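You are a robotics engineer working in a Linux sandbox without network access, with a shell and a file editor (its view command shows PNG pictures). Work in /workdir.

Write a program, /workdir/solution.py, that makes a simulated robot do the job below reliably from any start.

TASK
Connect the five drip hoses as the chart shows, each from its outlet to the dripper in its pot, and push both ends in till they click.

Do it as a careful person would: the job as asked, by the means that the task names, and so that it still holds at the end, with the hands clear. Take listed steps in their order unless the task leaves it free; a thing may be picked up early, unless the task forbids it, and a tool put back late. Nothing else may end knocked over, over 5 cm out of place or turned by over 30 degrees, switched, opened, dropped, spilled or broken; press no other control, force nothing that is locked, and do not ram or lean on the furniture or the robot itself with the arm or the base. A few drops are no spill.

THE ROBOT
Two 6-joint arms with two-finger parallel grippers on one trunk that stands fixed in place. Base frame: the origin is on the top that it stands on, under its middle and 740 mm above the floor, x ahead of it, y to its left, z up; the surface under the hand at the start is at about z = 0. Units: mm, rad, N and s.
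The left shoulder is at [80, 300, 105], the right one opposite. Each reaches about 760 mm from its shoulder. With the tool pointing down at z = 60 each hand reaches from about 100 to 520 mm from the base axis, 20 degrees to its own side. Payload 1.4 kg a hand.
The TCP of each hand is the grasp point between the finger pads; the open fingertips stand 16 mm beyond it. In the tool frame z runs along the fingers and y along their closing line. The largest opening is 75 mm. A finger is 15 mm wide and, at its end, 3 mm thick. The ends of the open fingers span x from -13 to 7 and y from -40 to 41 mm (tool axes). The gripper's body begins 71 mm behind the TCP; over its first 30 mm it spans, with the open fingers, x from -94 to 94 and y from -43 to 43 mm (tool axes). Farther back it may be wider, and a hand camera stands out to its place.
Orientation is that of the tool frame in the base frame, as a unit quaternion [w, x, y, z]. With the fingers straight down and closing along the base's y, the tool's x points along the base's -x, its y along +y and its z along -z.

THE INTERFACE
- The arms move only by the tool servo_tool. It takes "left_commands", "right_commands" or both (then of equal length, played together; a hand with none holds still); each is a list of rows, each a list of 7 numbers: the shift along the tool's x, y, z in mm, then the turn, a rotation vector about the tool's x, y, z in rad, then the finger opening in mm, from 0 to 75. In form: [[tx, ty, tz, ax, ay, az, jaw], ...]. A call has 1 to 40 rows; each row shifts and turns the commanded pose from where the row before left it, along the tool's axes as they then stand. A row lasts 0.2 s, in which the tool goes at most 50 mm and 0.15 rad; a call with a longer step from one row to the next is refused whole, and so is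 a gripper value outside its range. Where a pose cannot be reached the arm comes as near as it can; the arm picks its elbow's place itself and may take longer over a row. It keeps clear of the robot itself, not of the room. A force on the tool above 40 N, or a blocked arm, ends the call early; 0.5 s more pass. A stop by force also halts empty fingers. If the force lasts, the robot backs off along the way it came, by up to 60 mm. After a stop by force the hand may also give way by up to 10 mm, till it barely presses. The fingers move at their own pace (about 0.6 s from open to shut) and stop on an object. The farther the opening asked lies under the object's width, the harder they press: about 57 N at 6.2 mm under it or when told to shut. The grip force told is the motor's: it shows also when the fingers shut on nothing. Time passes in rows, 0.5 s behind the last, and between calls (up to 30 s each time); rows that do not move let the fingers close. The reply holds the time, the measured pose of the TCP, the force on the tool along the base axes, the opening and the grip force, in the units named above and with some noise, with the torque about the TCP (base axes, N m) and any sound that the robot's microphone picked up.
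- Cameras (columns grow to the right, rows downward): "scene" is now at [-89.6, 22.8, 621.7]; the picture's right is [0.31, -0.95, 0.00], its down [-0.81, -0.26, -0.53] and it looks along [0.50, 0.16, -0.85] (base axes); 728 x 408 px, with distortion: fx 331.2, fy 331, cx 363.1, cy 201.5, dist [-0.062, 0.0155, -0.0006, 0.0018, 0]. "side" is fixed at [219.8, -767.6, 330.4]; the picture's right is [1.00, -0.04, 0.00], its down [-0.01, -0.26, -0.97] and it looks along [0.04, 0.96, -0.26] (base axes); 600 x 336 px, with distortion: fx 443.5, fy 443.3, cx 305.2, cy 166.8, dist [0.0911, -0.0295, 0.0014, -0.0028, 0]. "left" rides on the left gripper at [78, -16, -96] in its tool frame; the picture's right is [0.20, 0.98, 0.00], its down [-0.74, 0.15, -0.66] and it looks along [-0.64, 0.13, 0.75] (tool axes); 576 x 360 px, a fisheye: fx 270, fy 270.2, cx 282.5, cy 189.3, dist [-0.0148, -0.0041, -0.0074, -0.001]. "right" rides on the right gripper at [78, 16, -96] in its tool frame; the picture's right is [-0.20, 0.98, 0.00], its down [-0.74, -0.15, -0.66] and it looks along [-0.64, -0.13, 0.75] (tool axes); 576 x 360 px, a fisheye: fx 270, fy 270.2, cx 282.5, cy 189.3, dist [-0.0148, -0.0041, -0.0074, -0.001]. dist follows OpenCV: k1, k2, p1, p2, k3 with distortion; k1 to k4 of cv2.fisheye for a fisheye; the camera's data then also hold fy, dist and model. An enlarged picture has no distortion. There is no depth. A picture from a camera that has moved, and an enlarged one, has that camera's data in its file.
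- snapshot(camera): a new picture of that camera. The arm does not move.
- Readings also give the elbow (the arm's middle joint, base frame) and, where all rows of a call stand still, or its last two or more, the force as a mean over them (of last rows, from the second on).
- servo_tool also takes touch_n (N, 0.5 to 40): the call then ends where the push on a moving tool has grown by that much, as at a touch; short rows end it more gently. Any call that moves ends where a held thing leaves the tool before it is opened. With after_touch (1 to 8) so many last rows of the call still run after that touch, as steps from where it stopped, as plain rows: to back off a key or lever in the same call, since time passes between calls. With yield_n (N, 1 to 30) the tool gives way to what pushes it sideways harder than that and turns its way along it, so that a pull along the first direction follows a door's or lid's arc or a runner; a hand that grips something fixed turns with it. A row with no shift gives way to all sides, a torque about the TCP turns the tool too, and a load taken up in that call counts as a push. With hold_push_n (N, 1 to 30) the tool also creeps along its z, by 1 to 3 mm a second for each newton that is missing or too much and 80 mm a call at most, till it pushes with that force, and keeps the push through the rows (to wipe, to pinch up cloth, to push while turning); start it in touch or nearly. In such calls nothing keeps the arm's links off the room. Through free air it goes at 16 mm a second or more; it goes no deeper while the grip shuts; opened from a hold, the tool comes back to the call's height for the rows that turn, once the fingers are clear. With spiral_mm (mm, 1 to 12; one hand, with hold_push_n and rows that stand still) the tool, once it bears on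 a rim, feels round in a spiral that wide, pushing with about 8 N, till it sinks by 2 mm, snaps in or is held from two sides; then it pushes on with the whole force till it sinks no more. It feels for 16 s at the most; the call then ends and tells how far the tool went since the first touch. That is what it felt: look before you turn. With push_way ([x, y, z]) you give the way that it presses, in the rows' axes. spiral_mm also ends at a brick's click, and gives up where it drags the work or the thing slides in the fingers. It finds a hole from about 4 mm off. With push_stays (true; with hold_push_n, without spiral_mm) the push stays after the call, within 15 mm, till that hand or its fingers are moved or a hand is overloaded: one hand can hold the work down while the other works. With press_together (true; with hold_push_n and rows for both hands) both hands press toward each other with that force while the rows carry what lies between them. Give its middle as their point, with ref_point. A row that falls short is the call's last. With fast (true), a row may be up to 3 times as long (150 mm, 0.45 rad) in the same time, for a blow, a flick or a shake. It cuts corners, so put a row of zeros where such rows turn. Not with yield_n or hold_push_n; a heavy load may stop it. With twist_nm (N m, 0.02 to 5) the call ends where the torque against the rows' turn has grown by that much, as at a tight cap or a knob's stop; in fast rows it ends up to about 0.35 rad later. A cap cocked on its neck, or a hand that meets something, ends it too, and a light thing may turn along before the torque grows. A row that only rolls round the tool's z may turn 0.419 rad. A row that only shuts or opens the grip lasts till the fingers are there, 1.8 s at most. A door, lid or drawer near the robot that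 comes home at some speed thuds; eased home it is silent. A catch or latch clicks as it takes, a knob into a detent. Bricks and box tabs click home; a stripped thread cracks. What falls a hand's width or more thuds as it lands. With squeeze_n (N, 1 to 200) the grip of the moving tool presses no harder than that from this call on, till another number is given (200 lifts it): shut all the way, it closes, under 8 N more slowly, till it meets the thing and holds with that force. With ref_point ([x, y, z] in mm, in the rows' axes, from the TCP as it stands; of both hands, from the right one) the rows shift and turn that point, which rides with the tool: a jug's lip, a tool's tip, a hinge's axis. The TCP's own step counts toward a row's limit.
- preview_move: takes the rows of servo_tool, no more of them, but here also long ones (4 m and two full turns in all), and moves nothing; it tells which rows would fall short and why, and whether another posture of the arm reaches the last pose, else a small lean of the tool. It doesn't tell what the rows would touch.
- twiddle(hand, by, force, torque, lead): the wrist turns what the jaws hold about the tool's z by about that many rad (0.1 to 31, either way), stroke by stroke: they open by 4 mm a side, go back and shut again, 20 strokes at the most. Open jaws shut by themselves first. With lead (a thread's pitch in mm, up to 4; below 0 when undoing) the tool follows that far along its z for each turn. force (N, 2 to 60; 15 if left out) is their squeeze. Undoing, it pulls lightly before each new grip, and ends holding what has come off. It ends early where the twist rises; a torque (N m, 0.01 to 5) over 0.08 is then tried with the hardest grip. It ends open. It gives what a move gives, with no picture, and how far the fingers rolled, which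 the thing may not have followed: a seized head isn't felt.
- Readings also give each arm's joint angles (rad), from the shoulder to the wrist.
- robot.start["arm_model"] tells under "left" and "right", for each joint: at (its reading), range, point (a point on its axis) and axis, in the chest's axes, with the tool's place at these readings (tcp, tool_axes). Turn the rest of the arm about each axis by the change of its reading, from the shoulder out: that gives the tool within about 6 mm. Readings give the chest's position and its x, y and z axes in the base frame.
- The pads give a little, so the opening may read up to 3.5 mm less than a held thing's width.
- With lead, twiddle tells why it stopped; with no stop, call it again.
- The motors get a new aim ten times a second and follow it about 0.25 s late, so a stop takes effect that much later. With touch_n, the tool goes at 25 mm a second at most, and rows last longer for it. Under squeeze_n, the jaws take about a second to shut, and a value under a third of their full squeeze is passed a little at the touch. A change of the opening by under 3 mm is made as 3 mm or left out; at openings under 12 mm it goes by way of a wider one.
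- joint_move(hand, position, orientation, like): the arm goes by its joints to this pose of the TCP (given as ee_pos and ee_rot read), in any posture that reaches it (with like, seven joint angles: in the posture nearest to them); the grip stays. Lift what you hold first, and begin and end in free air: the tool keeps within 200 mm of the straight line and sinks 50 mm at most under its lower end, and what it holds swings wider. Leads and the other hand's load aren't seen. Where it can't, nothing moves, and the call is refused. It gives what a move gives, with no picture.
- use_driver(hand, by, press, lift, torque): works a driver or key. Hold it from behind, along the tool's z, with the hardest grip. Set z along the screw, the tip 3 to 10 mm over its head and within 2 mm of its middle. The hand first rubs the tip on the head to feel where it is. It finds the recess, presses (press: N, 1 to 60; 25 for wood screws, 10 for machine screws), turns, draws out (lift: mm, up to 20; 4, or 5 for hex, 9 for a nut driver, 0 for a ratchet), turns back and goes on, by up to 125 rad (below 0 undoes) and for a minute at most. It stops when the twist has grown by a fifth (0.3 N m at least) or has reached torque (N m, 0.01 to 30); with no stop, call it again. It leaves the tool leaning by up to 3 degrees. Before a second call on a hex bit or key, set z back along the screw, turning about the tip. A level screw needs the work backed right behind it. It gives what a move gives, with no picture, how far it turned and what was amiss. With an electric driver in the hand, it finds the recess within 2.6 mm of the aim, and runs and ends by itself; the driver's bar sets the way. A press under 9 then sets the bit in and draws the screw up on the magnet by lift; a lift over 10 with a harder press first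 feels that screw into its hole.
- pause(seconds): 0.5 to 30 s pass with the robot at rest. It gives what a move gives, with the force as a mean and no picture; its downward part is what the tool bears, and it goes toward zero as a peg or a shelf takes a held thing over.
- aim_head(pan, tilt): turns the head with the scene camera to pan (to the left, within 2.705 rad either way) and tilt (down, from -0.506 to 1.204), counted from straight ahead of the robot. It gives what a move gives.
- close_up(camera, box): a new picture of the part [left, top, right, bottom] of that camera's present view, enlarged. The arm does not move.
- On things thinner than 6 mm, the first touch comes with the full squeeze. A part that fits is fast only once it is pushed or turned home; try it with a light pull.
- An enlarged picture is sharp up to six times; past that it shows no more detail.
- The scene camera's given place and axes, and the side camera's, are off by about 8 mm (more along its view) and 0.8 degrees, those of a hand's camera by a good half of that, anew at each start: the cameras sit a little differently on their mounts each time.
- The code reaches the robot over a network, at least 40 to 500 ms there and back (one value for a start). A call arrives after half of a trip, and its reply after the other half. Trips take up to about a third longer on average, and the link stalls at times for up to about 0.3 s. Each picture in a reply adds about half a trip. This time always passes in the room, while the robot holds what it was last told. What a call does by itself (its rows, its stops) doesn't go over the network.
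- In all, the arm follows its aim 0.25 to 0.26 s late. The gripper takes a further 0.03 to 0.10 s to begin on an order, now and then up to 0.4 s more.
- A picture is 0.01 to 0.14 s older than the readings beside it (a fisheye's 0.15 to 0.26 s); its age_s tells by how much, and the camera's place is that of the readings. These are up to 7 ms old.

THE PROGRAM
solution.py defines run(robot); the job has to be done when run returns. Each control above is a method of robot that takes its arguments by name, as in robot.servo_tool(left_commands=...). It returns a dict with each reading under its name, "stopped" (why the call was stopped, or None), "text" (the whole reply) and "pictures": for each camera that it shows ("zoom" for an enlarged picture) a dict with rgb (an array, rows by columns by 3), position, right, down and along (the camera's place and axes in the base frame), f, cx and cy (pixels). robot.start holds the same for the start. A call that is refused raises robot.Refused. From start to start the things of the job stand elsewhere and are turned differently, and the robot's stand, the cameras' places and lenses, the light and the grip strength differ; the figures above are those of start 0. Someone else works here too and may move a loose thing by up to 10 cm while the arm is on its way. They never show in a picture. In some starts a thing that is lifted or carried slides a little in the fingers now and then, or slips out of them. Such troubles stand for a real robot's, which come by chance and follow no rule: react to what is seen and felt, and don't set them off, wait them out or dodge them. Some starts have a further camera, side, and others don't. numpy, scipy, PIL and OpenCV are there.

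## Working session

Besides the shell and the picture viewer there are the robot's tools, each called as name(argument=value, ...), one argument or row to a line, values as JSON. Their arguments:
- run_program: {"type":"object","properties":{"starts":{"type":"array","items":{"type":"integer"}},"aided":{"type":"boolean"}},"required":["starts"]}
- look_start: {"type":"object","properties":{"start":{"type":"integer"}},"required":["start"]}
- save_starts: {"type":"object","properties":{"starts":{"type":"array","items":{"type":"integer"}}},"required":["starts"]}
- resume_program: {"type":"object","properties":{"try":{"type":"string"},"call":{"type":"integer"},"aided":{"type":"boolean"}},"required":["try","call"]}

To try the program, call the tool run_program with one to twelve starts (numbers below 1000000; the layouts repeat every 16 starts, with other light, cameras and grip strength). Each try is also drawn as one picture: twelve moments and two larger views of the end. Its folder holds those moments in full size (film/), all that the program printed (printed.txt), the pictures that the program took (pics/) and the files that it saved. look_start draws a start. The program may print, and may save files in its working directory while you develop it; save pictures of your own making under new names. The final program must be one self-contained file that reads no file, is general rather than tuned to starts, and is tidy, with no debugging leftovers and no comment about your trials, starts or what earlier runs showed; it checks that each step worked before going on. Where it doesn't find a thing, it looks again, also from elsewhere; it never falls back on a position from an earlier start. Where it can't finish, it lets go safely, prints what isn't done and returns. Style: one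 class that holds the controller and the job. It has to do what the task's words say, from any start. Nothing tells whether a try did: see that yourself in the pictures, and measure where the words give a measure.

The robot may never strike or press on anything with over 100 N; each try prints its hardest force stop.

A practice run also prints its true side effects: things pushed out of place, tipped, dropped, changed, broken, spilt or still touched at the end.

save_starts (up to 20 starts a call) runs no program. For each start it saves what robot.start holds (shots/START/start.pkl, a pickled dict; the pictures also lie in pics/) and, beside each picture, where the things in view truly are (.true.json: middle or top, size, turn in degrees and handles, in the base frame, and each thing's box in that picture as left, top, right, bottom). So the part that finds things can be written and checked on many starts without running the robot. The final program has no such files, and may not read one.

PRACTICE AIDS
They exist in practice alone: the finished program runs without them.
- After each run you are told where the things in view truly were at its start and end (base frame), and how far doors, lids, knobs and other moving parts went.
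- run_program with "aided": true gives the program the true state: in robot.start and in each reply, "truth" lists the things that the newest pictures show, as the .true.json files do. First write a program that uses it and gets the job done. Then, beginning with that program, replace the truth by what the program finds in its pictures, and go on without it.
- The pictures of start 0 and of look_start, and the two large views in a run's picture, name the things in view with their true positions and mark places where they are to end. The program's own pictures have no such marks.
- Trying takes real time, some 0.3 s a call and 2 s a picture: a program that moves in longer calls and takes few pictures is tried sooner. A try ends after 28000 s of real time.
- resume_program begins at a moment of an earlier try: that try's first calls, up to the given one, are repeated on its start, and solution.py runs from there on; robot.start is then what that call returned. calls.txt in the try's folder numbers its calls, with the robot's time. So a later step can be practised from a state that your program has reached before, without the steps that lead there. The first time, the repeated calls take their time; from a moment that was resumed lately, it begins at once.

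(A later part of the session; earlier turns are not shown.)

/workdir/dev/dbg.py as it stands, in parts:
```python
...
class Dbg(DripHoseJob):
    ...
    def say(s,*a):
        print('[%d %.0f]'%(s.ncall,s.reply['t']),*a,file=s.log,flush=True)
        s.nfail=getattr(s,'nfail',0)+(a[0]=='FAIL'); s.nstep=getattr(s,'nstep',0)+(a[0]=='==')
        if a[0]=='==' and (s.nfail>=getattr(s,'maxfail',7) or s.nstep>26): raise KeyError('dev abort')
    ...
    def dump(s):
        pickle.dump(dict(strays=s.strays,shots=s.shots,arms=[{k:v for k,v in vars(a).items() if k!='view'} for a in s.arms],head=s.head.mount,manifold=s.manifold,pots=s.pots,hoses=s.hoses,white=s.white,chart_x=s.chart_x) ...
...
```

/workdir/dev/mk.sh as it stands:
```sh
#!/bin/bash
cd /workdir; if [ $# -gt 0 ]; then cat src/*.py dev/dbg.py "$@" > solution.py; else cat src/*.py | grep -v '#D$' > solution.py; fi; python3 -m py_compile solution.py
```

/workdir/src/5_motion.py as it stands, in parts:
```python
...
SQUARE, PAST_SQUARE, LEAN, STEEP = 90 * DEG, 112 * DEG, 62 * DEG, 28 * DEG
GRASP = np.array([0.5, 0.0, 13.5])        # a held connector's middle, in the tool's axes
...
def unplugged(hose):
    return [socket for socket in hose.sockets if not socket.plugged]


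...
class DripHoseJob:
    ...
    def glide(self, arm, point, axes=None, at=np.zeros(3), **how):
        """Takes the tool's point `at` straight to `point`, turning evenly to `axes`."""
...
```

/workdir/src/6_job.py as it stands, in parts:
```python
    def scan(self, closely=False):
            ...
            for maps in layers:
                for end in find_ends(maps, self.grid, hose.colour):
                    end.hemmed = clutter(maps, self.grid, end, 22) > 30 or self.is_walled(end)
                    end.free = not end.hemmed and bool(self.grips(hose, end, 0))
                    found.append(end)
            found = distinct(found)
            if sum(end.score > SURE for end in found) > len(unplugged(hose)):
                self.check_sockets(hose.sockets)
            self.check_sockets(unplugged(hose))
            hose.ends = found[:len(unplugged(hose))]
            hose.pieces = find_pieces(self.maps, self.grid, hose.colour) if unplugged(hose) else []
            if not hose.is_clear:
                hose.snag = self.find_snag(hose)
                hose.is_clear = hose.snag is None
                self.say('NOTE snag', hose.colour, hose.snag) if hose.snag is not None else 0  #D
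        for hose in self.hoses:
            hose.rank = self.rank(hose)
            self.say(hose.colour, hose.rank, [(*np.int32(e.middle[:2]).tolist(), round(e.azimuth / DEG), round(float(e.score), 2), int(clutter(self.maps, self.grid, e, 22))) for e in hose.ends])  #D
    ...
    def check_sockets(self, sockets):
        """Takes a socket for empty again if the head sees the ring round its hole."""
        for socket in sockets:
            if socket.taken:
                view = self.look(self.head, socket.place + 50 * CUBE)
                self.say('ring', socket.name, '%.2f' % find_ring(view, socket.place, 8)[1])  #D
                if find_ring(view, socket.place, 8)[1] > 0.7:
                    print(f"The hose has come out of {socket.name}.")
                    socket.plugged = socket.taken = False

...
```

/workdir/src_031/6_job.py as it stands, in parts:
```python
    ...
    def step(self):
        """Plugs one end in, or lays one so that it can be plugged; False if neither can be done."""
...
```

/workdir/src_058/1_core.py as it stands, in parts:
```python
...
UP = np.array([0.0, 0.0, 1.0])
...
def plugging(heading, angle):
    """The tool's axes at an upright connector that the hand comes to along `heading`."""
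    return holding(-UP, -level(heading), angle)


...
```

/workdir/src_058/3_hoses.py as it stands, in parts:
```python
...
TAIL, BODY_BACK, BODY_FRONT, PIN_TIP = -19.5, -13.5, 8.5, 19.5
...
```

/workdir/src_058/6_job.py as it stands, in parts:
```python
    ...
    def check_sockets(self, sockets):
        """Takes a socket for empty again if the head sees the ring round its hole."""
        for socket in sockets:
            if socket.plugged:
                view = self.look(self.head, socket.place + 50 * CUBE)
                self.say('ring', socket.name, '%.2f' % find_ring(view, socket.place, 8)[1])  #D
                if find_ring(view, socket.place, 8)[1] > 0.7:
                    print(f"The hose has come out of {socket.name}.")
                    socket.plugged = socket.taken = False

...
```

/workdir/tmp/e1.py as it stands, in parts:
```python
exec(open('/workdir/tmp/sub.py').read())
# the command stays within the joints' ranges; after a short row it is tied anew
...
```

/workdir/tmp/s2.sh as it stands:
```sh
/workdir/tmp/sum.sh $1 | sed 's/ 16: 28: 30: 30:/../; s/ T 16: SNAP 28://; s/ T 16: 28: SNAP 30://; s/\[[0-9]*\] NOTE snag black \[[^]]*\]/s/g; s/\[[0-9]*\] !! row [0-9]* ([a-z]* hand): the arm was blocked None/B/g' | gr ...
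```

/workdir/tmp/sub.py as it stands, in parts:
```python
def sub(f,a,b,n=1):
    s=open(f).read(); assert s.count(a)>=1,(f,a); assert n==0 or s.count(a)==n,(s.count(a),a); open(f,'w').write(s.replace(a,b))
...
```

```bash
cd /workdir && cat > tmp/e2.py <<'E'
exec(open('/workdir/tmp/sub.py').read())
sub(J,'''            self.check_sockets(unplugged(hose))
''','')
sub(J,'''            if socket.taken:
                view =''','''            if socket.plugged:
                view =''')
sub(J,'''        """Takes a socket for empty again if the head sees the ring round its hole."""''','''        """Takes a socket for unplugged again if the head sees the ring round its hole."""''')
sub(J,'''                    socket.plugged = socket.taken = False''','''                    socket.plugged = False''')
E
python3 tmp/e2.py && dev/mk.sh dev/x7.py && grep -n 'taken' src/6_job.py src/5_motion.py | cut -c1-150; grep -n 'PIN_TIP\|HOSE_LENGTH' src/[234]*.py | head -5
```

```text
src/6_job.py:89:        others = [other.place for other in self.sockets() if other.taken and other is not socket]
src/6_job.py:126:            takes = [(None, *way) for way in ways if way[1].taken]
src/6_job.py:193:        """A step that lays a connector where it can be taken for plugging, or None."""
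src/6_job.py:321:            raise RuntimeError("it was not taken cleanly")
src/6_job.py:464:                socket.taken = True
src/6_job.py:496:            socket.taken = bool(step.thing)            # one that was just set in gets a second try
src/6_job.py:562:        begun = [hose for hose in left if hose.setbacks < 2 and any(socket.taken for socket in hose.sockets)]
src/5_motion.py:70:    """An outlet or dripper: `taken` while a connector stands in it, `plugged` once that has clicked."""
src/5_motion.py:71:    return Bag(name=name, height=height, pot=pot, place=None, taken=False, plugged=False, failed=[])
src/5_motion.py:97:             and not any(socket.taken for socket in unplugged(hose))]
src/5_motion.py:388:            if socket.taken and socket is not without:
src/5_motion.py:402:                *(socket.place + 15 * UP + (10, 10, 25) * CUBE for socket in self.sockets() if socket.taken)]
src/3_hoses.py:9:TAIL, BODY_BACK, BODY_FRONT, PIN_TIP = -19.5, -13.5, 8.5, 19.5
src/3_hoses.py:10:BODY_RADIUS, PIN_RADIUS, HOSE_WIDTH, HOSE_LENGTH = 6.0, 3.0, 5.0, 416.0
src/3_hoses.py:62:    brass = 0.4 * share(BODY_FRONT, PIN_TIP - 2, 0, 3) - 0.4 * share(BODY_FRONT, 24, 5, 9)
src/3_hoses.py:89:                        width=2 * BODY_RADIUS, run=HOSE_LENGTH))
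src/3_hoses.py:148:    reach = np.minimum(length(grid - ends[0].middle).ravel(), HOSE_LENGTH - 20)
```

```bash
cd /workdir && cat > dev/x15.py <<'E'
class Inj(Dbg):
    rng=np.random.default_rng()
    def push_home(s,step):
        if step.thing and s.rng.random()<0.12:
            s.nfail=getattr(s,'nfail',0)-1; s.nstep-=1
            s.glide(step.arm, step.socket.place + PIN_TIP * UP, plugging(step.heading, STEEP), GRASP, pace=0.6)
            raise RuntimeError('INJECTED')
        super().push_home(step)
def run(robot):
    g=Inj(robot)
    try: g.run()
    except Exception: g.say(traceback.format_exc()); print(traceback.format_exc()[-300:])
    g.dump()
E
dev/mk.sh dev/x15.py; cat tmp/sum.sh
```

```text
#!/bin/bash
# short summary of runs matching $1
for r in /workdir/runs/$1*; do echo "## $(basename $r)"; python3 - $r/log.txt <<'P'
import sys,re
out='';n=t0='';ring=''
for l in open(sys.argv[1]):
    m=re.match(r'\[(\d+) (\d+)\] (.*)',l)
    if not m:
        if re.match(r'\s+File|\w+Error',l): out+='\n'+l.rstrip()[:150]
        continue
    n,t0=m[1],m[2]; t=re.sub(r' +',' ',m[3])
    if t.startswith('=='): out+='\n[%s] %s |'%(m[1],re.sub(r'\.\d* ?',' ',t[3:]).replace(' 6 ]',']').replace('PLUG ','').replace('the ','').replace(' pot','').replace('outlet ','o').replace('left','L').replace('right','R'))
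    elif t.startswith('worked'): out+=' w'+re.findall(r'-?[\d.]+',t)[2]
    elif t.startswith('tilt'): out+=' T'+''.join(re.findall(r'\((\d+),',t))
    elif t.startswith('push'): out+=' %s:%s'%(t.split()[1],''.join(re.findall(r'\((\d+),',t)))
    elif t.startswith('!!') and 'None snap' in t: out+=' SNAP'
    elif t.startswith('ring'): ring+=' '+t.split()[-1]
    elif t.startswith(('FAIL','!!','Trace','NOTE')): out+=' [%s] '%m[1]+t.replace('servo_tool stopped in row','row').replace('; the commanded pose is now the measured one','')[:110]
print(out[1:], '\nend',n,t0,'ring',max(ring.split() or ['']))
P
done
```

run_program(
  starts=[307,308,309,310,311,312,313,314,315,317],
)

```text
start 307: the program ran to its end; ended at 935 s after 531 calls; force stops 0; side effects: none; picture: runs/060_start307/film.png
truly, at the start (base frame, mm): green drip hose middle [276.0, -13.0, 3.0]; green hose connector middle [278.0, 213.0, 6.0], turned 179.0 degrees; green hose connector middle [273.0, -240.0, 6.0], turned -103.0 degrees; black drip hose middle [356.0, -48.0, 3.0]; black hose connector middle [352.0, 179.0, 6.0], turned -180.0 degrees; black hose connector middle [360.0, -274.0, 6.0], turned -180.0 degrees; white drip hose middle [264.0, -146.0, 3.0]; white hose connector middle [214.0, 75.0, 6.0], turned -166.0 degrees; white hose connector middle [316.0, -367.0, 6.0], turned -166.0 degrees; brown drip hose middle [300.0, -97.0, 4.0]; brown hose connector middle [318.0, 128.0, 6.0], turned 176.0 degrees; brown hose connector middle [281.0, -323.0, 6.0], turned -171.0 degrees; grey drip hose middle [217.0, -169.0, 3.0]; grey hose connector middle [177.0, 54.0, 6.0], turned -170.0 degrees; grey hose connector middle [257.0, -392.0, 6.0], turned -170.0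 degrees; purple orchid pot middle [473.0, -339.0, 74.0], turned -101.0 degrees
truly, at the end (base frame, mm): green drip hose middle [520.0, 5.0, 148.0]; green hose connector middle [418.0, 18.0, 53.0], turned -10.0 degrees; green hose connector middle [496.0, -75.0, 107.0], turned -170.0 degrees; black drip hose middle [492.0, 100.0, 140.0]; black hose connector middle [448.0, 190.0, 107.0], turned -10.0 degrees; black hose connector middle [422.0, -32.0, 53.0], turned -170.0 degrees; white drip hose middle [487.0, -230.0, 120.0]; white hose connector middle [454.0, -336.0, 107.0], turned 10.0 degrees; white hose connector middle [425.0, -82.0, 53.0], turned -170.0 degrees; brown drip hose middle [528.0, -27.0, 122.0]; brown hose connector middle [497.0, 50.0, 107.0], turned -11.0 degrees; brown hose connector middle [428.0, -132.0, 54.0], turned -170.0 degrees; grey drip hose middle [533.0, -229.0, 129.0]; grey hose connector middle [498.0, -198.0, 108.0], turned 10.0 degrees; grey hose connector middle [431.0, -182.0, 53.0], turned -170.0 degrees; purple orchid pot middle [474.0, -340.0, 74.0], turned -100.0 degrees
The green hose: something lies against it.

start 308: the program ran to its end; ended at 835 s after 579 calls; force stops 0; side effects: none; picture: runs/060_start308/film.png
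truly, at the start (base frame, mm): green drip hose middle [323.0, -127.0, 3.0]; green hose connector middle [289.0, 97.0, 6.0], turned -171.0 degrees; green hose connector middle [359.0, -351.0, 6.0], turned -171.0 degrees; black drip hose middle [351.0, 43.0, 3.0]; black hose connector middle [359.0, 269.0, 6.0], turned 175.0 degrees; black hose connector middle [340.0, -184.0, 6.0], turned -1.0 degrees; white drip hose middle [223.0, -110.0, 4.0]; white hose connector middle [182.0, 110.0, 6.0], turned -160.0 degrees; white hose connector middle [250.0, -334.0, 6.0], turned -168.0 degrees; brown drip hose middle [368.0, -42.0, 3.0]; brown hose connector middle [373.0, 185.0, 6.0], turned 177.0 degrees; brown hose connector middle [370.0, -268.0, 6.0], turned 180.0 degrees; grey drip hose middle [201.0, 35.0, 3.0]; grey hose connector middle [265.0, 252.0, 6.0], turned 164.0 degrees; grey hose connector middle [142.0, -183.0, 6.0], turned 163.0 degrees; red orchid pot middle [466.0, 254.0, 74.0], turned -68.0 degrees
truly, at the end (base frame, mm): green drip hose middle [474.0, 73.0, 75.0]; green hose connector middle [498.0, -31.0, 107.0], turned -35.0 degrees; green hose connector middle [422.0, 85.0, 53.0], turned -170.0 degrees; black drip hose middle [498.0, 134.0, 148.0]; black hose connector middle [447.0, 246.0, 107.0], turned -10.0 degrees; black hose connector middle [424.0, 35.0, 54.0], turned -170.0 degrees; white drip hose middle [500.0, -153.0, 137.0]; white hose connector middle [426.0, -15.0, 53.0], turned -11.0 degrees; white hose connector middle [455.0, -274.0, 107.0], turned -170.0 degrees; brown drip hose middle [507.0, 55.0, 109.0]; brown hose connector middle [427.0, -65.0, 53.0], turned -11.0 degrees; brown hose connector middle [499.0, 94.0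, 108.0], turned -146.0 degrees; grey drip hose middle [511.0, -165.0, 159.0]; grey hose connector middle [495.0, -150.0, 108.0], turned 10.0 degrees; grey hose connector middle [429.0, -115.0, 53.0], turned -170.0 degrees; red orchid pot middle [466.0, 254.0, 74.0], turned -68.0 degrees
The white hose: INJECTED.

start 309: the program ran to its end; ended at 1011 s after 663 calls; force stops 0; side effects: none; picture: runs/060_start309/film.png
truly, at the start (base frame, mm): green drip hose middle [331.0, -76.0, 3.0]; green hose connector middle [293.0, 147.0, 6.0], turned -89.0 degrees; green hose connector middle [369.0, -299.0, 6.0], turned -169.0 degrees; black drip hose middle [343.0, 46.0, 3.0]; black hose connector middle [352.0, 272.0, 6.0], turned 179.0 degrees; black hose connector middle [333.0, -180.0, 6.0], turned -168.0 degrees; white drip hose middle [172.0, -40.0, 3.0]; white hose connector middle [146.0, 185.0, 6.0], turned -174.0 degrees; white hose connector middle [198.0, -265.0, 6.0], turned -174.0 degrees; brown drip hose middle [290.0, 28.0, 3.0]; brown hose connector middle [319.0, 253.0, 6.0], turned 172.0 degrees; brown hose connector middle [261.0, -196.0, 6.0], turned 172.0 degrees; grey drip hose middle [246.0, -145.0, 3.0]; grey hose connector middle [225.0, 80.0, 6.0], turned -175.0 degrees; grey hose connector middle [267.0, -371.0, 6.0], turned -176.0 degrees; purple orchid pot middle [459.0, -275.0, 74.0], turned -100.0 degrees
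truly, at the end (base frame, mm): green drip hose middle [431.0, 6.0, 87.0]; green hose connector middle [494.0, -25.0, 107.0], turned 122.0 degrees; green hose connector middle [434.0, 60.0, 54.0], turned -169.0 degrees; black drip hose middle [432.0, 67.0, 99.0]; black hose connector middle [434.0, 10.0, 54.0], turned -11.0 degrees; black hose connector middle [452.0, 222.0, 107.0], turned -56.0 degrees; white drip hose middle [437.0, -173.0, 68.0]; white hose connector middle [434.0, -40.0, 53.0], turned -11.0 degrees; white hose connector middle [441.0, -271.0, 107.0], turned -170.0 degrees; brown drip hose middle [437.0, 10.0, 125.0]; brown hose connector middle [433.0, -90.0, 53.0], turned 11.0 degrees; brown hose connector middle [502.0, 90.0, 107.0], turned 170.0 degrees; grey drip hose middle [451.0, -65.0, 93.0]; grey hose connector middle [496.0, -150.0, 107.0], turned 12.0 degrees; grey hose connector middle [433.0, -140.0, 53.0], turned -170.0 degrees
The black hose: INJECTED.

start 310: the program ran to its end; ended at 850 s after 565 calls; force stops 0; side effects: none; picture: runs/060_start310/film.png
truly, at the start (base frame, mm): green drip hose middle [331.0, -106.0, 4.0]; green hose connector middle [294.0, 116.0, 6.0], turned -180.0 degrees; green hose connector middle [367.0, -329.0, 6.0], turned -176.0 degrees; black drip hose middle [343.0, -16.0, 4.0]; black hose connector middle [374.0, 207.0, 6.0], turned 166.0 degrees; black hose connector middle [343.0, -236.0, 6.0], turned -150.0 degrees; white drip hose middle [164.0, -77.0, 3.0]; white hose connector middle [136.0, 148.0, 6.0], turned -173.0 degrees; white hose connector middle [193.0, -301.0, 6.0], turned -173.0 degrees; brown drip hose middle [331.0, 42.0, 3.0]; brown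 hose connector middle [349.0, 268.0, 6.0], turned 173.0 degrees; brown hose connector middle [311.0, -183.0, 6.0], turned 169.0 degrees; grey drip hose middle [234.0, -55.0, 3.0]; grey hose connector middle [236.0, 172.0, 6.0], turned 179.0 degrees; grey hose connector middle [232.0, -281.0, 6.0], turned 179.0 degrees; red orchid pot middle [458.0, 259.0, 74.0], turned -65.0 degrees
truly, at the end (base frame, mm): green drip hose middle [429.0, 53.0, 80.0]; green hose connector middle [492.0, -3.0, 107.0], turned -53.0 degrees; green hose connector middle [419.0, 79.0, 53.0], turned -169.0 degrees; black drip hose middle [451.0, 102.0, 151.0]; black hose connector middle [422.0, 29.0, 53.0], turned -10.0 degrees; black hose connector middle [441.0, 249.0, 108.0], turned -145.0 degrees; white drip hose middle [488.0, -161.0, 125.0]; white hose connector middle [424.0, -21.0, 53.0], turned -9.0 degrees; white hose connector middle [435.0, -289.0, 107.0], turned -169.0 degrees; brown drip hose middle [530.0, 1.0, 144.0]; brown hose connector middle [506.0, 112.0, 107.0], turned -10.0 degrees; brown hose connector middle [426.0, -71.0, 53.0], turned -169.0 degrees; grey drip hose middle [538.0, -133.0, 131.0]; grey hose connector middle [429.0, -121.0, 53.0], turned -40.0 degrees; grey hose connector middle [497.0, -169.0, 107.0], turned 145.0 degrees; purple orchid pot middle [455.0, -292.0, 74.0], turned -100.0 degrees
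The black hose: INJECTED.

start 311: the program ran to its end; ended at 1015 s after 600 calls; force stops 1, the hardest at 40 N; side effects: none; picture: runs/060_start311/film.png
truly, at the start (base frame, mm): green drip hose middle [323.0, -153.0, 4.0]; green hose connector middle [359.0, 69.0, 6.0], turned 172.0 degrees; green hose connector middle [296.0, -378.0, 6.0], turned 178.0 degrees; black drip hose middle [367.0, -79.0, 3.0]; black hose connector middle [371.0, 148.0, 6.0], turned 179.0 degrees; black hose connector middle [363.0, -305.0, 6.0], turned 178.0 degrees; white drip hose middle [187.0, -165.0, 3.0]; white hose connector middle [173.0, 61.0, 6.0], turned -177.0 degrees; white hose connector middle [201.0, -391.0, 6.0], turned -177.0 degrees; brown drip hose middle [331.0, -48.0, 3.0]; brown hose connector middle [331.0, 179.0, 6.0], turned 178.0 degrees; brown hose connector middle [328.0, -274.0, 6.0], turned 177.0 degrees; grey drip hose middle [206.0, -46.0, 3.0]; grey hose connector middle [190.0, 180.0, 6.0], turned -177.0 degrees; grey hose connector middle [221.0, -272.0, 6.0], turned -176.0 degrees; purple orchid pot middle [437.0, -327.0, 74.0], turned -82.0 degrees
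truly, at the end (base frame, mm): green drip hose middle [504.0, -8.0, 93.0]; green hose connector middle [486.0, -82.0, 107.0], turned -69.0 degrees; green hose connector middle [420.0, 22.0, 53.0], turned -170.0 degrees; black drip hose middle [473.0, 102.0, 130.0]; black hose connector middle [463.0, 193.0, 107.0], turned -10.0 degrees; black hose connector middle [417.0, -28.0, 53.0], turned -170.0 degrees; white drip hose middle [476.0, -223.0, 114.0]; white hose connector middle [418.0, -329.0, 107.0], turned 10.0 degrees; white hose connector middle [414.0, -78.0, 53.0], turned -171.0 degrees; brown drip hose middle [522.0, -68.0, 139.0]; brown hose connector middle [504.0, 40.0, 107.0], turned -10.0 degrees; brown hose connector middle [411.0, -127.0, 53.0], turned -169.0 degrees; grey drip hose middle [523.0, -211.0, 117.0]; grey hose connector middle [490.0, -205.0, 107.0], turned 10.0 degrees; grey hose connector middle [407.0, -177.0, 53.0], turned -170.0 degrees; purple orchid pot middle [437.0, -327.0, 74.0], turned -82.0 degrees
The brown hose: INJECTED.
The brown hose: the yellow pot is not to be seen.

start 312: the program ran to its end; ended at 963 s after 588 calls; force stops 0; side effects: none; picture: runs/060_start312/film.png
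truly, at the start (base frame, mm): green drip hose middle [345.0, -47.0, 3.0]; green hose connector middle [291.0, 173.0, 6.0], turned -167.0 degrees; green hose connector middle [398.0, -267.0, 6.0], turned -169.0 degrees; black drip hose middle [364.0, 21.0, 3.0]; black hose connector middle [353.0, 247.0, 6.0], turned -178.0 degrees; black hose connector middle [374.0, -205.0, 6.0], turned -108.0 degrees; white drip hose middle [210.0, 103.0, 4.0]; white hose connector middle [201.0, 328.0, 6.0], turned -174.0 degrees; white hose connector middle [235.0, -120.0, 6.0], turned -166.0 degrees; brown drip hose middle [293.0, 97.0, 3.0]; brown hose connector middle [260.0, 321.0, 6.0], turned -171.0 degrees; brown hose connector middle [326.0, -128.0, 6.0], turned -171.0 degrees; grey drip hose middle [228.0, 5.0, 3.0]; grey hose connector middle [243.0, 229.0, 6.0], turned 178.0 degrees; grey hose connector middle [208.0, -219.0, 6.0], turned 180.0 degrees; red orchid pot middle [432.0, 291.0, 74.0], turned -85.0 degrees
truly, at the end (base frame, mm): green drip hose middle [510.0, 120.0, 152.0]; green hose connector middle [496.0, 26.0, 108.0], turned 170.0 degrees; green hose connector middle [413.0, 122.0, 53.0], turned -160.0 degrees; black drip hose middle [476.0, 192.0, 148.0]; black hose connector middle [413.0, 289.0, 107.0], turned -11.0 degrees; black hose connector middle [416.0, 72.0, 53.0], turned -169.0 degrees; white drip hose middle [511.0, -100.0, 121.0]; white hose connector middle [420.0, 22.0, 53.0], turned -9.0 degrees; white hose connector middle [478.0, -239.0, 107.0], turned -170.0 degrees; brown drip hose middle [533.0, 70.0, 123.0]; brown hose connector middle [509.0, 140.0, 107.0], turned -10.0 degrees; brown hose connector middle [424.0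, -28.0, 53.0], turned -170.0 degrees; grey drip hose middle [501.0, -153.0, 113.0]; grey hose connector middle [427.0, -77.0, 53.0], turned -11.0 degrees; grey hose connector middle [494.0, -120.0, 107.0], turned -170.0 degrees; red orchid pot middle [433.0, 291.0, 74.0], turned -86.0 degrees
The white hose: INJECTED.
The brown hose: INJECTED.
The grey hose: INJECTED.
The black hose: INJECTED.

start 313: the program ran to its end; ended at 972 s after 530 calls; force stops 0; side effects: none; picture: runs/060_start313/film.png
truly, at the start (base frame, mm): green drip hose middle [296.0, -134.0, 3.0]; green hose connector middle [243.0, 86.0, 6.0], turned -155.0 degrees; green hose connector middle [331.0, -358.0, 6.0], turned -172.0 degrees; black drip hose middle [352.0, 59.0, 3.0]; black hose connector middle [365.0, 285.0, 6.0], turned 176.0 degrees; black hose connector middle [338.0, -167.0, 6.0], turned 174.0 degrees; white drip hose middle [192.0, -99.0, 3.0]; white hose connector middle [139.0, 121.0, 6.0], turned -167.0 degrees; white hose connector middle [245.0, -320.0, 6.0], turned -167.0 degrees; brown drip hose middle [319.0, -45.0, 5.0]; brown hose connector middle [303.0, 175.0, 6.0], turned 180.0 degrees; brown hose connector middle [295.0, -261.0, 6.0], turned -176.0 degrees; grey drip hose middle [259.0, 39.0, 3.0]; grey hose connector middle [293.0, 263.0, 6.0], turned 173.0 degrees; grey hose connector middle [226.0, -185.0, 6.0], turned 171.0 degrees; purple orchid pot middle [468.0, -283.0, 74.0], turned -102.0 degrees
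truly, at the end (base frame, mm): green drip hose middle [509.0, 52.0, 166.0]; green hose connector middle [493.0, -23.0, 107.0], turned 10.0 degrees; green hose connector middle [416.0, 83.0, 53.0], turned -169.0 degrees; black drip hose middle [495.0, 131.0, 156.0]; black hose connector middle [458.0, 253.0, 107.0], turned -11.0 degrees; black hose connector middle [417.0, 34.0, 53.0], turned -170.0 degrees; white drip hose middle [490.0, -159.0, 137.0]; white hose connector middle [419.0, -16.0, 53.0], turned -11.0 degrees; white hose connector middle [447.0, -279.0, 108.0], turned -171.0 degrees; brown drip hose middle [529.0, 2.0, 141.0]; brown hose connector middle [503.0, 112.0, 107.0], turned -12.0 degrees; brown hose connector middle [420.0, -66.0, 53.0], turned -170.0 degrees; grey drip hose middle [505.0, -178.0, 124.0]; grey hose connector middle [422.0, -116.0, 53.0], turned -21.0 degrees; grey hose connector middle [486.0, -155.0, 107.0], turned -169.0 degrees; purple orchid pot middle [467.0, -283.0, 74.0], turned -102.0 degrees
The black hose: INJECTED.
The grey hose: INJECTED.

start 314: the program ran to its end; ended at 1102 s after 538 calls; force stops 1, the hardest at 40 N; side effects: none; picture: runs/060_start314/film.png
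truly, at the start (base frame, mm): green drip hose middle [225.0, -73.0, 4.0]; green hose connector middle [233.0, 153.0, 6.0], turned 176.0 degrees; green hose connector middle [196.0, -296.0, 6.0], turned 177.0 degrees; black drip hose middle [263.0, 34.0, 3.0]; black hose connector middle [250.0, 260.0, 6.0], turned -177.0 degrees; black hose connector middle [275.0, -192.0, 6.0], turned -177.0 degrees; white drip hose middle [124.0, 115.0, 3.0]; white hose connector middle [149.0, 340.0, 6.0], turned 173.0 degrees; white hose connector middle [98.0, -110.0, 6.0], turned 173.0 degrees; brown drip hose middle [194.0, 53.0, 4.0]; brown hose connector middle [194.0, 280.0, 6.0], turned -179.0 degrees; brown hose connector middle [193.0, -173.0, 6.0], turned -168.0 degrees; grey drip hose middle [199.0, -104.0, 3.0]; grey hose connector middle [143.0, 115.0, 6.0], turned -164.0 degrees; grey hose connector middle [254.0, -324.0, 6.0], turned -165.0 degrees; red orchid pot middle [333.0, 309.0, 74.0], turned -73.0 degrees
truly, at the end (base frame, mm): green drip hose middle [430.0, 100.0, 145.0]; green hose connector middle [322.0, 133.0, 53.0], turned 0.0 degrees; green hose connector middle [396.0, 25.0, 107.0], turned -170.0 degrees; black drip hose middle [372.0, 223.0, 115.0]; black hose connector middle [324.0, 84.0, 53.0], turned -10.0 degrees; black hose connector middle [315.0, 302.0, 107.0], turned 139.0 degrees; white drip hose middle [393.0, -96.0, 146.0]; white hose connector middle [326.0, 34.0, 53.0], turned -11.0 degrees; white hose connector middle [350.0, -231.0, 107.0], turned 180.0 degrees; brown drip hose middle [429.0, 76.0, 115.0]; brown hose connector middle [397.0, 141.0, 107.0], turned -10.0 degrees; brown hose connector middle [327.0, -16.0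, 53.0], turned -170.0 degrees; grey drip hose middle [392.0, -156.0, 123.0]; grey hose connector middle [403.0, -105.0, 107.0], turned -41.0 degrees; grey hose connector middle [329.0, -67.0, 53.0], turned -171.0 degrees; red orchid pot middle [334.0, 308.0, 74.0], turned -73.0 degrees

start 315: the program ran to its end; ended at 1131 s after 568 calls; force stops 0; side effects: none; picture: runs/060_start315/film.png
truly, at the start (base frame, mm): green drip hose middle [255.0, 148.0, 3.0]; green hose connector middle [283.0, 372.0, 6.0], turned 174.0 degrees; green hose connector middle [223.0, -76.0, 6.0], turned 170.0 degrees; black drip hose middle [361.0, 148.0, 3.0]; black hose connector middle [382.0, 374.0, 6.0], turned 172.0 degrees; black hose connector middle [343.0, -78.0, 6.0], turned 173.0 degrees; white drip hose middle [225.0, -1.0, 5.0]; white hose connector middle [215.0, 215.0, 6.0], turned -173.0 degrees; white hose connector middle [262.0, -216.0, 6.0], turned 179.0 degrees; brown drip hose middle [332.0, -27.0, 3.0]; brown hose connector middle [334.0, 199.0, 6.0], turned 179.0 degrees; brown hose connector middle [330.0, -254.0, 6.0], turned 179.0 degrees; grey drip hose middle [279.0, 25.0, 3.0]; grey hose connector middle [257.0, 250.0, 6.0], turned -98.0 degrees; grey hose connector middle [300.0, -201.0, 6.0], turned -174.0 degrees; red orchid pot middle [475.0, 329.0, 74.0], turned -97.0 degrees
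truly, at the end (base frame, mm): green drip hose middle [514.0, 88.0, 125.0]; green hose connector middle [418.0, 175.0, 53.0], turned 23.0 degrees; green hose connector middle [492.0, 86.0, 107.0], turned 170.0 degrees; black drip hose middle [474.0, 268.0, 109.0]; black hose connector middle [453.0, 331.0, 107.0], turned -10.0 degrees; black hose connector middle [418.0, 125.0, 53.0], turned -160.0 degrees; white drip hose middle [509.0, -57.0, 123.0]; white hose connector middle [418.0, 75.0, 53.0], turned -11.0 degrees; white hose connector middle [477.0, -180.0, 107.0], turned -171.0 degrees; brown drip hose middle [521.0, 100.0, 123.0]; brown hose connector middle [481.0, 208.0, 107.0], turned -10.0 degrees; brown hose connector middle [418.0, 25.0, 53.0], turned -170.0 degrees; grey drip hose middle [496.0, -89.0, 146.0]; grey hose connector middle [495.0, -38.0, 107.0], turned -21.0 degrees; grey hose connector middle [418.0, -25.0, 53.0], turned 169.0 degrees; red orchid pot middle [473.0, 329.0, 74.0], turned -97.0 degrees
The grey hose: INJECTED.

start 317: the program ran to its end; ended at 883 s after 533 calls; force stops 0; side effects: none; picture: runs/060_start317/film.png
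truly, at the start (base frame, mm): green drip hose middle [206.0, -104.0, 3.0]; green hose connector middle [174.0, 120.0, 6.0], turned -168.0 degrees; green hose connector middle [242.0, -327.0, 6.0], turned -169.0 degrees; black drip hose middle [302.0, 18.0, 3.0]; black hose connector middle [306.0, 245.0, 6.0], turned 178.0 degrees; black hose connector middle [299.0, -208.0, 6.0], turned 178.0 degrees; white drip hose middle [155.0, -162.0, 3.0]; white hose connector middle [108.0, 59.0, 6.0], turned -169.0 degrees; white hose connector middle [201.0, -384.0, 6.0], turned -169.0 degrees; brown drip hose middle [242.0, 21.0, 3.0]; brown hose connector middle [243.0, 246.0, 6.0], turned 173.0 degrees; brown hose connector middle [285.0, -198.0, 6.0], turned -163.0 degrees; grey drip hose middle [205.0, -41.0, 4.0]; grey hose connector middle [214.0, 185.0, 6.0], turned -178.0 degrees; grey hose connector middle [203.0, -266.0, 6.0], turned -171.0 degrees; purple orchid pot middle [407.0, -272.0, 74.0], turned -95.0 degrees
truly, at the end (base frame, mm): green drip hose middle [482.0, 45.0, 126.0]; green hose connector middle [368.0, 83.0, 53.0], turned -11.0 degrees; green hose connector middle [445.0, -25.0, 108.0], turned -170.0 degrees; black drip hose middle [448.0, 144.0, 142.0]; black hose connector middle [395.0, 225.0, 107.0], turned 36.0 degrees; black hose connector middle [370.0, 33.0, 53.0], turned -170.0 degrees; white drip hose middle [429.0, -158.0, 136.0]; white hose connector middle [388.0, -271.0, 107.0], turned 10.0 degrees; white hose connector middle [372.0, -17.0, 53.0], turned -172.0 degrees; brown drip hose middle [480.0, 22.0, 128.0]; brown hose connector middle [454.0, 86.0, 107.0], turned -24.0 degrees; brown hose connector middle [374.0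, -67.0, 53.0], turned -170.0 degrees; grey drip hose middle [487.0, -98.0, 121.0]; grey hose connector middle [376.0, -117.0, 53.0], turned -11.0 degrees; grey hose connector middle [454.0, -144.0, 107.0], turned -170.0 degrees; red orchid pot middle [413.0, 234.0, 74.0], turned -64.0 degrees
The brown hose: INJECTED.
The brown hose: the yellow pot is not to be seen.
The brown hose: the yellow pot is not to be seen.
```

```bash
cd /workdir; tmp/s2.sh 060
```

```text
## 060_start307
[172] black L MOVE [351 161] 12 [215 174] 135 |
[268] green R blue [ 271 -236] 10 | [270] FAIL The green hose something lies against it
[277] green R MOVE [ 271 -236] 12 [ 335 -245] -62 |
[301] green R blue [ 330 -244] 10 | w-3. T.. SNAP 32:
[380] white R purple [216 55] 10 | w-3.5 T.. SNAP 32:
[423] grey R o5 [ 257 -391] 10 | w-3.5 T.. SNAP 32:
[473] grey R orange [178 47] 10 | w0.4 w-5.7 T 16: 28: 30: SNAP 30: 
end 530 929 ring 0.24
## 060_start308
[97] white R purple [ 251 -330] 10 | w-3.2 [119] FAIL The white hose INJECTED
[128] white R purple None 30 |
[182] grey L MOVE [288 210] 12 [215 69] 139 |
[206] grey R orange [215 72] 10 | w-2.3 w-2.7 T 16: 28: 30: SNAP 30:
[285] green L MOVE [299 44] 12 [155 9] -187 |
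[422] brown L MOVE [373 186] 12 [320 144] 74 |
[485] brown R MOVE [ 372 -230] 5 [ 265 -125] -70 |
[508] brown R MOVE [ 273 -165] 12 [170 -80] -153 |
end 578 834 ring 0.26
## 060_start309
[97] grey L MOVE [230 65] 12 [200 39] 143 |
[198] white R purple [ 199 -270] 10 | w-2.8 T.. 32: SNAP 33:
[241] green R MOVE [ 352 -205] 5 [220 189] -69 | [251] !! row 2 (right hand): the held thing left the tool None
[267] green L MOVE [293 146] 12 [ 185 -200] -112 |
[326] green L MOVE [357 154] 12 [155 84] 152 |
[350] green R blue [166 80] 30 | B w-1.6 B w-2.7
[390] black L o2 [355 262] -10 | w-4.4 [414] FAIL The black hose INJECTED
[422] black R o2 None 10 | T.. SNAP 32:
[440] black R MOVE [ 354 -155] 12 [140 -50] -169 |
[506] brown L MOVE [310 99] 5 [145 -80] 14 | [514] !! row 1 (left hand): the held thing left the tool None
[530] brown R o4 [142 -16] 10 | w-0.1 w-2.9
[572] brown L MOVE [327 60] 12 [155 -35] 192 |
[597] brown R MOVE [231 -22] 12 [ 170 -110] -153 |
end 662 1008 ring 0.30
## 060_start310
[99] white R purple [ 189 -299] 10 | w-2.7 T.. 32: 33: 34: 35: 35: SNAP 35:
[141] grey L o5 [234 166] -40 | B w-3.3
[180] grey R orange [ 217 -285] 10 | w-3.8 T.. 32: SNAP 33:
[256] green L MOVE [288 92] 12 [140 129] 169 |
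[316] brown R o4 [ 302 -183] 10 | w-2.7 T.. SNAP 32:
[401] black L MOVE [378 216] 12 [245 204] 102 |
[425] black L MOVE [245 200] 12 [200 189] 110 |
[484] black R MOVE [ 343 -174] 12 [ 185 -125] -146 |
[510] black L red [ 184 -127] -10 | w-3. [533] FAIL The black hose INJECTED
[542] black L red None -30 | 
end 564 848 ring 0.30
## 060_start311
[100] white R MOVE [165 59] 12 [125 -20] 168 |
[165] grey R o5 [ 215 -275] 10 | w-2.6 T.. 32: 33: 34: 35: SNAP 35:
[241] green R o1 [ 287 -379] 10 | w-2.7 T 16: [271] !! row 4 (right hand): the force on the tool passed its limit at 40 N (the readings are from after the stop) s 28:
[279] green L MOVE [356 49] 12 [140 84] 167 |
[374] brown L yellow [325 152] -10 | w-4.5 [400] FAIL The brown hose INJECTED
[409] brown L yellow None -30 | [411] FAIL The brown hose the yellow pot is not to be seen
[419] brown L yellow None -10 |
[434] black L MOVE [364 145] 12 [320 144] 71 |
[459] black R MOVE [ 351 -249] 5 [ 265 -155] -58 | [470] !! row 3 (right hand): the held thing left the tool None [471] !! row 2 (right hand): the held thing left the tool None
[529] black L MOVE [317 168] 12 [215 189] 132 |
[553] black L red [209 191] -10 | w-4.6 T.. SNAP 32: 
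end 599 1010 ring 0.36
## 060_start312
[62] white L o3 [202 328] -10 | w-4.6 [85] FAIL The white hose INJECTED
[93] white R o3 None 10 |
[109] white R purple [ 233 -122] 10 | w-2.6 T.. SNAP 32:
[146] brown R o4 [ 327 -127] 10 | w-2.8 [169] FAIL The brown hose INJECTED
[177] brown L o4 None -10 |
[266] grey R orange [ 209 -215] 10 | w-4. [291] FAIL The grey hose INJECTED
[300] grey R orange None 30 |
[315] black L MOVE [352 247] 12 [230 189] 110 |
[339] black R MOVE [ 377 -110] 5 [280 -20] -55 |
[398] black L MOVE [218 197] 12 [200 204] 149 |
[422] black L red [197 206] -10 | w-3.4 [448] FAIL The black hose INJECTED
[457] black L red None -30 | T.. SNAP 32:
[509] green L MOVE [311 154] 12 [140 159] 172 |
[532] green L blue [141 170] -10 | w0.6 w-3.9 T.. 32: 33: B 34: B 35: [571] !! row 10 (left hand): the arm was blocked snap 35: [575] NOTE stray [ 0.1 0.1 -0.1 0. 0.1 0. ] 12.416368558292717 
end 587 960 ring 0.27
## 060_start313
[97] brown L MOVE [303 148] 5 [205 24] 80 |
[196] black L red [359 284] -10 | w-4.6 [218] FAIL The black hose INJECTED
[227] black L red None -30 |
[278] white R purple [ 245 -318] 10 | w-3.8 T 16: 28: 30: SNAP 30:
[353] green L MOVE [247 36] 12 [140 9] -165 |
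[450] grey R MOVE [ 227 -160] 12 [ 140 -155] -171 |
[474] grey R orange [ 139 -162] 10 | w-3.9 [498] FAIL The grey hose INJECTED
[507] grey R orange None 30 | 
end 529 965 ring 0.20
## 060_start314
[98] brown L yellow [188 286] -10 | w-5.3 T.. 32: SNAP 33:
[139] green L o1 [227 154] 0 | w-3. T.. 32: 33: 34: 35: SNAP 35:
[183] green R MOVE [ 207 -218] 12 [ 230 -125] -63 |
[243] grey R o5 [ 248 -324] 10 | w-3.7 T.. SNAP 32:
[283] grey L orange [142 95] -40 | w-4.1 T 16: [311] !! row 5 (left hand): the force on the tool passed its limit at 40 N (the readings are from after the stop) sn 28:
[356] black R MOVE [ 268 -180] 12 [ 140 -125] -153 |
[429] white L MOVE [124 169] 5 [235 54] 107 |
[491] white R purple [ 83 -118] 0 | w-3.1 T.. SNAP 32: 
end 537 1093 ring 0.19
## 060_start315
[206] black R MOVE [328 -73] 12 [320 -50] -50 |
[265] black L MOVE [366 370] 12 [200 324] 136 |
[288] black L red [189 324] -10 | w-3.1 T.. 32: SNAP 33:
[332] grey L MOVE [248 209] 5 [160 114] 60 |
[355] grey L MOVE [173 165] 12 [245 174] 96 |
[426] grey L orange [239 184] -20 | w-2.9 [453] FAIL The grey hose INJECTED
[462] grey R orange None 10 |
[478] green L o1 [243 270] -10 | w-3.4 T.. 32: 33: 34: 35: SNAP 35:
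end 567 1122 ring 0.36
## 060_start317
[100] grey R orange [ 202 -273] 10 | w-3.5 T.. 32: SNAP 33:
[180] green R blue [ 254 -264] 10 | w-3.4 T 16: 28: 30: SNAP 30:
[223] black R MOVE [ 298 -165] 5 [280 -50] -82 |
[284] brown L yellow [244 232] -20 | w-4.8 [306] FAIL The brown hose INJECTED
[315] brown L yellow None -40 | [317] FAIL The brown hose the yellow pot is not to be seen
[361] black L MOVE [303 261] 12 [260 294] 90 |
[421] brown L yellow None -10 | [423] FAIL The brown hose the yellow pot is not to be seen
[431] brown L yellow None 20 | T.. 32: SNAP 33:
end 532 878 ring 0.33
```

```bash
cd /workdir && grep -A1 'PLUG the yellow pot' runs/060_start31[17]/log.txt | cut -c1-120; python3 tmp/show.py 060_start317 4 380 again; grep -n -A22 '^def find_socket' src/4_outlines.py
```

```text
runs/060_start311/log.txt:[374 654] == brown left PLUG the yellow pot [325.  152.1   6. ] -10
runs/060_start311/log.txt-[376 663] seen [1.6 1.5 0. ] 0.8 1.10 clutter 0.0
--
runs/060_start311/log.txt:[409 710] == brown left PLUG the yellow pot None -30
runs/060_start311/log.txt-[411 717] socket [-5.   7.5 -2.1] 0.30
--
runs/060_start311/log.txt:[419 725] == brown left PLUG the yellow pot None -10
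runs/060_start311/log.txt-[421 733] socket [ -0.1 -12.4  -3.2] 0.47
--
runs/060_start317/log.txt:[284 480] == brown left PLUG the yellow pot [244.3 232.1   6. ] -20
runs/060_start317/log.txt-[286 490] seen [-1.7  2.4  0. ] -0.8 1.05 clutter 0.0
--
runs/060_start317/log.txt:[315 532] == brown left PLUG the yellow pot None -40
runs/060_start317/log.txt-[317 539] socket [-4.9 10.3 -5.1] 0.29
--
runs/060_start317/log.txt:[421 704] == brown left PLUG the yellow pot None -10
runs/060_start317/log.txt-[423 711] socket [11.4  2.3  1.5] 0.26
--
runs/060_start317/log.txt:[431 718] == brown left PLUG the yellow pot None 20
runs/060_start317/log.txt-[433 725] socket [-5.6 -8.9 -2.1] 0.34
73:def find_socket(view, guess, height):
74-    """The top of a socket that is within a centimetre of `guess`, seen from above, and a score."""
75-    rings = sorted((find_ring(view, guess + rise * UP, 13) for rise in (-8, -4, 0, 4, 8)),
76-                   key=lambda ring: -ring[1])
77-    starts = [view.place + unit(ring - view.place) * length(guess - view.place) for ring, _ in rings[:2]]
78-    fits = [(start, *fit_socket(view, start, height, 1.7)) for start in starts + [guess]]
79-    start, across, along, score = max(fits, key=lambda fit: fit[3])
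80-    return start + across + along, score
```

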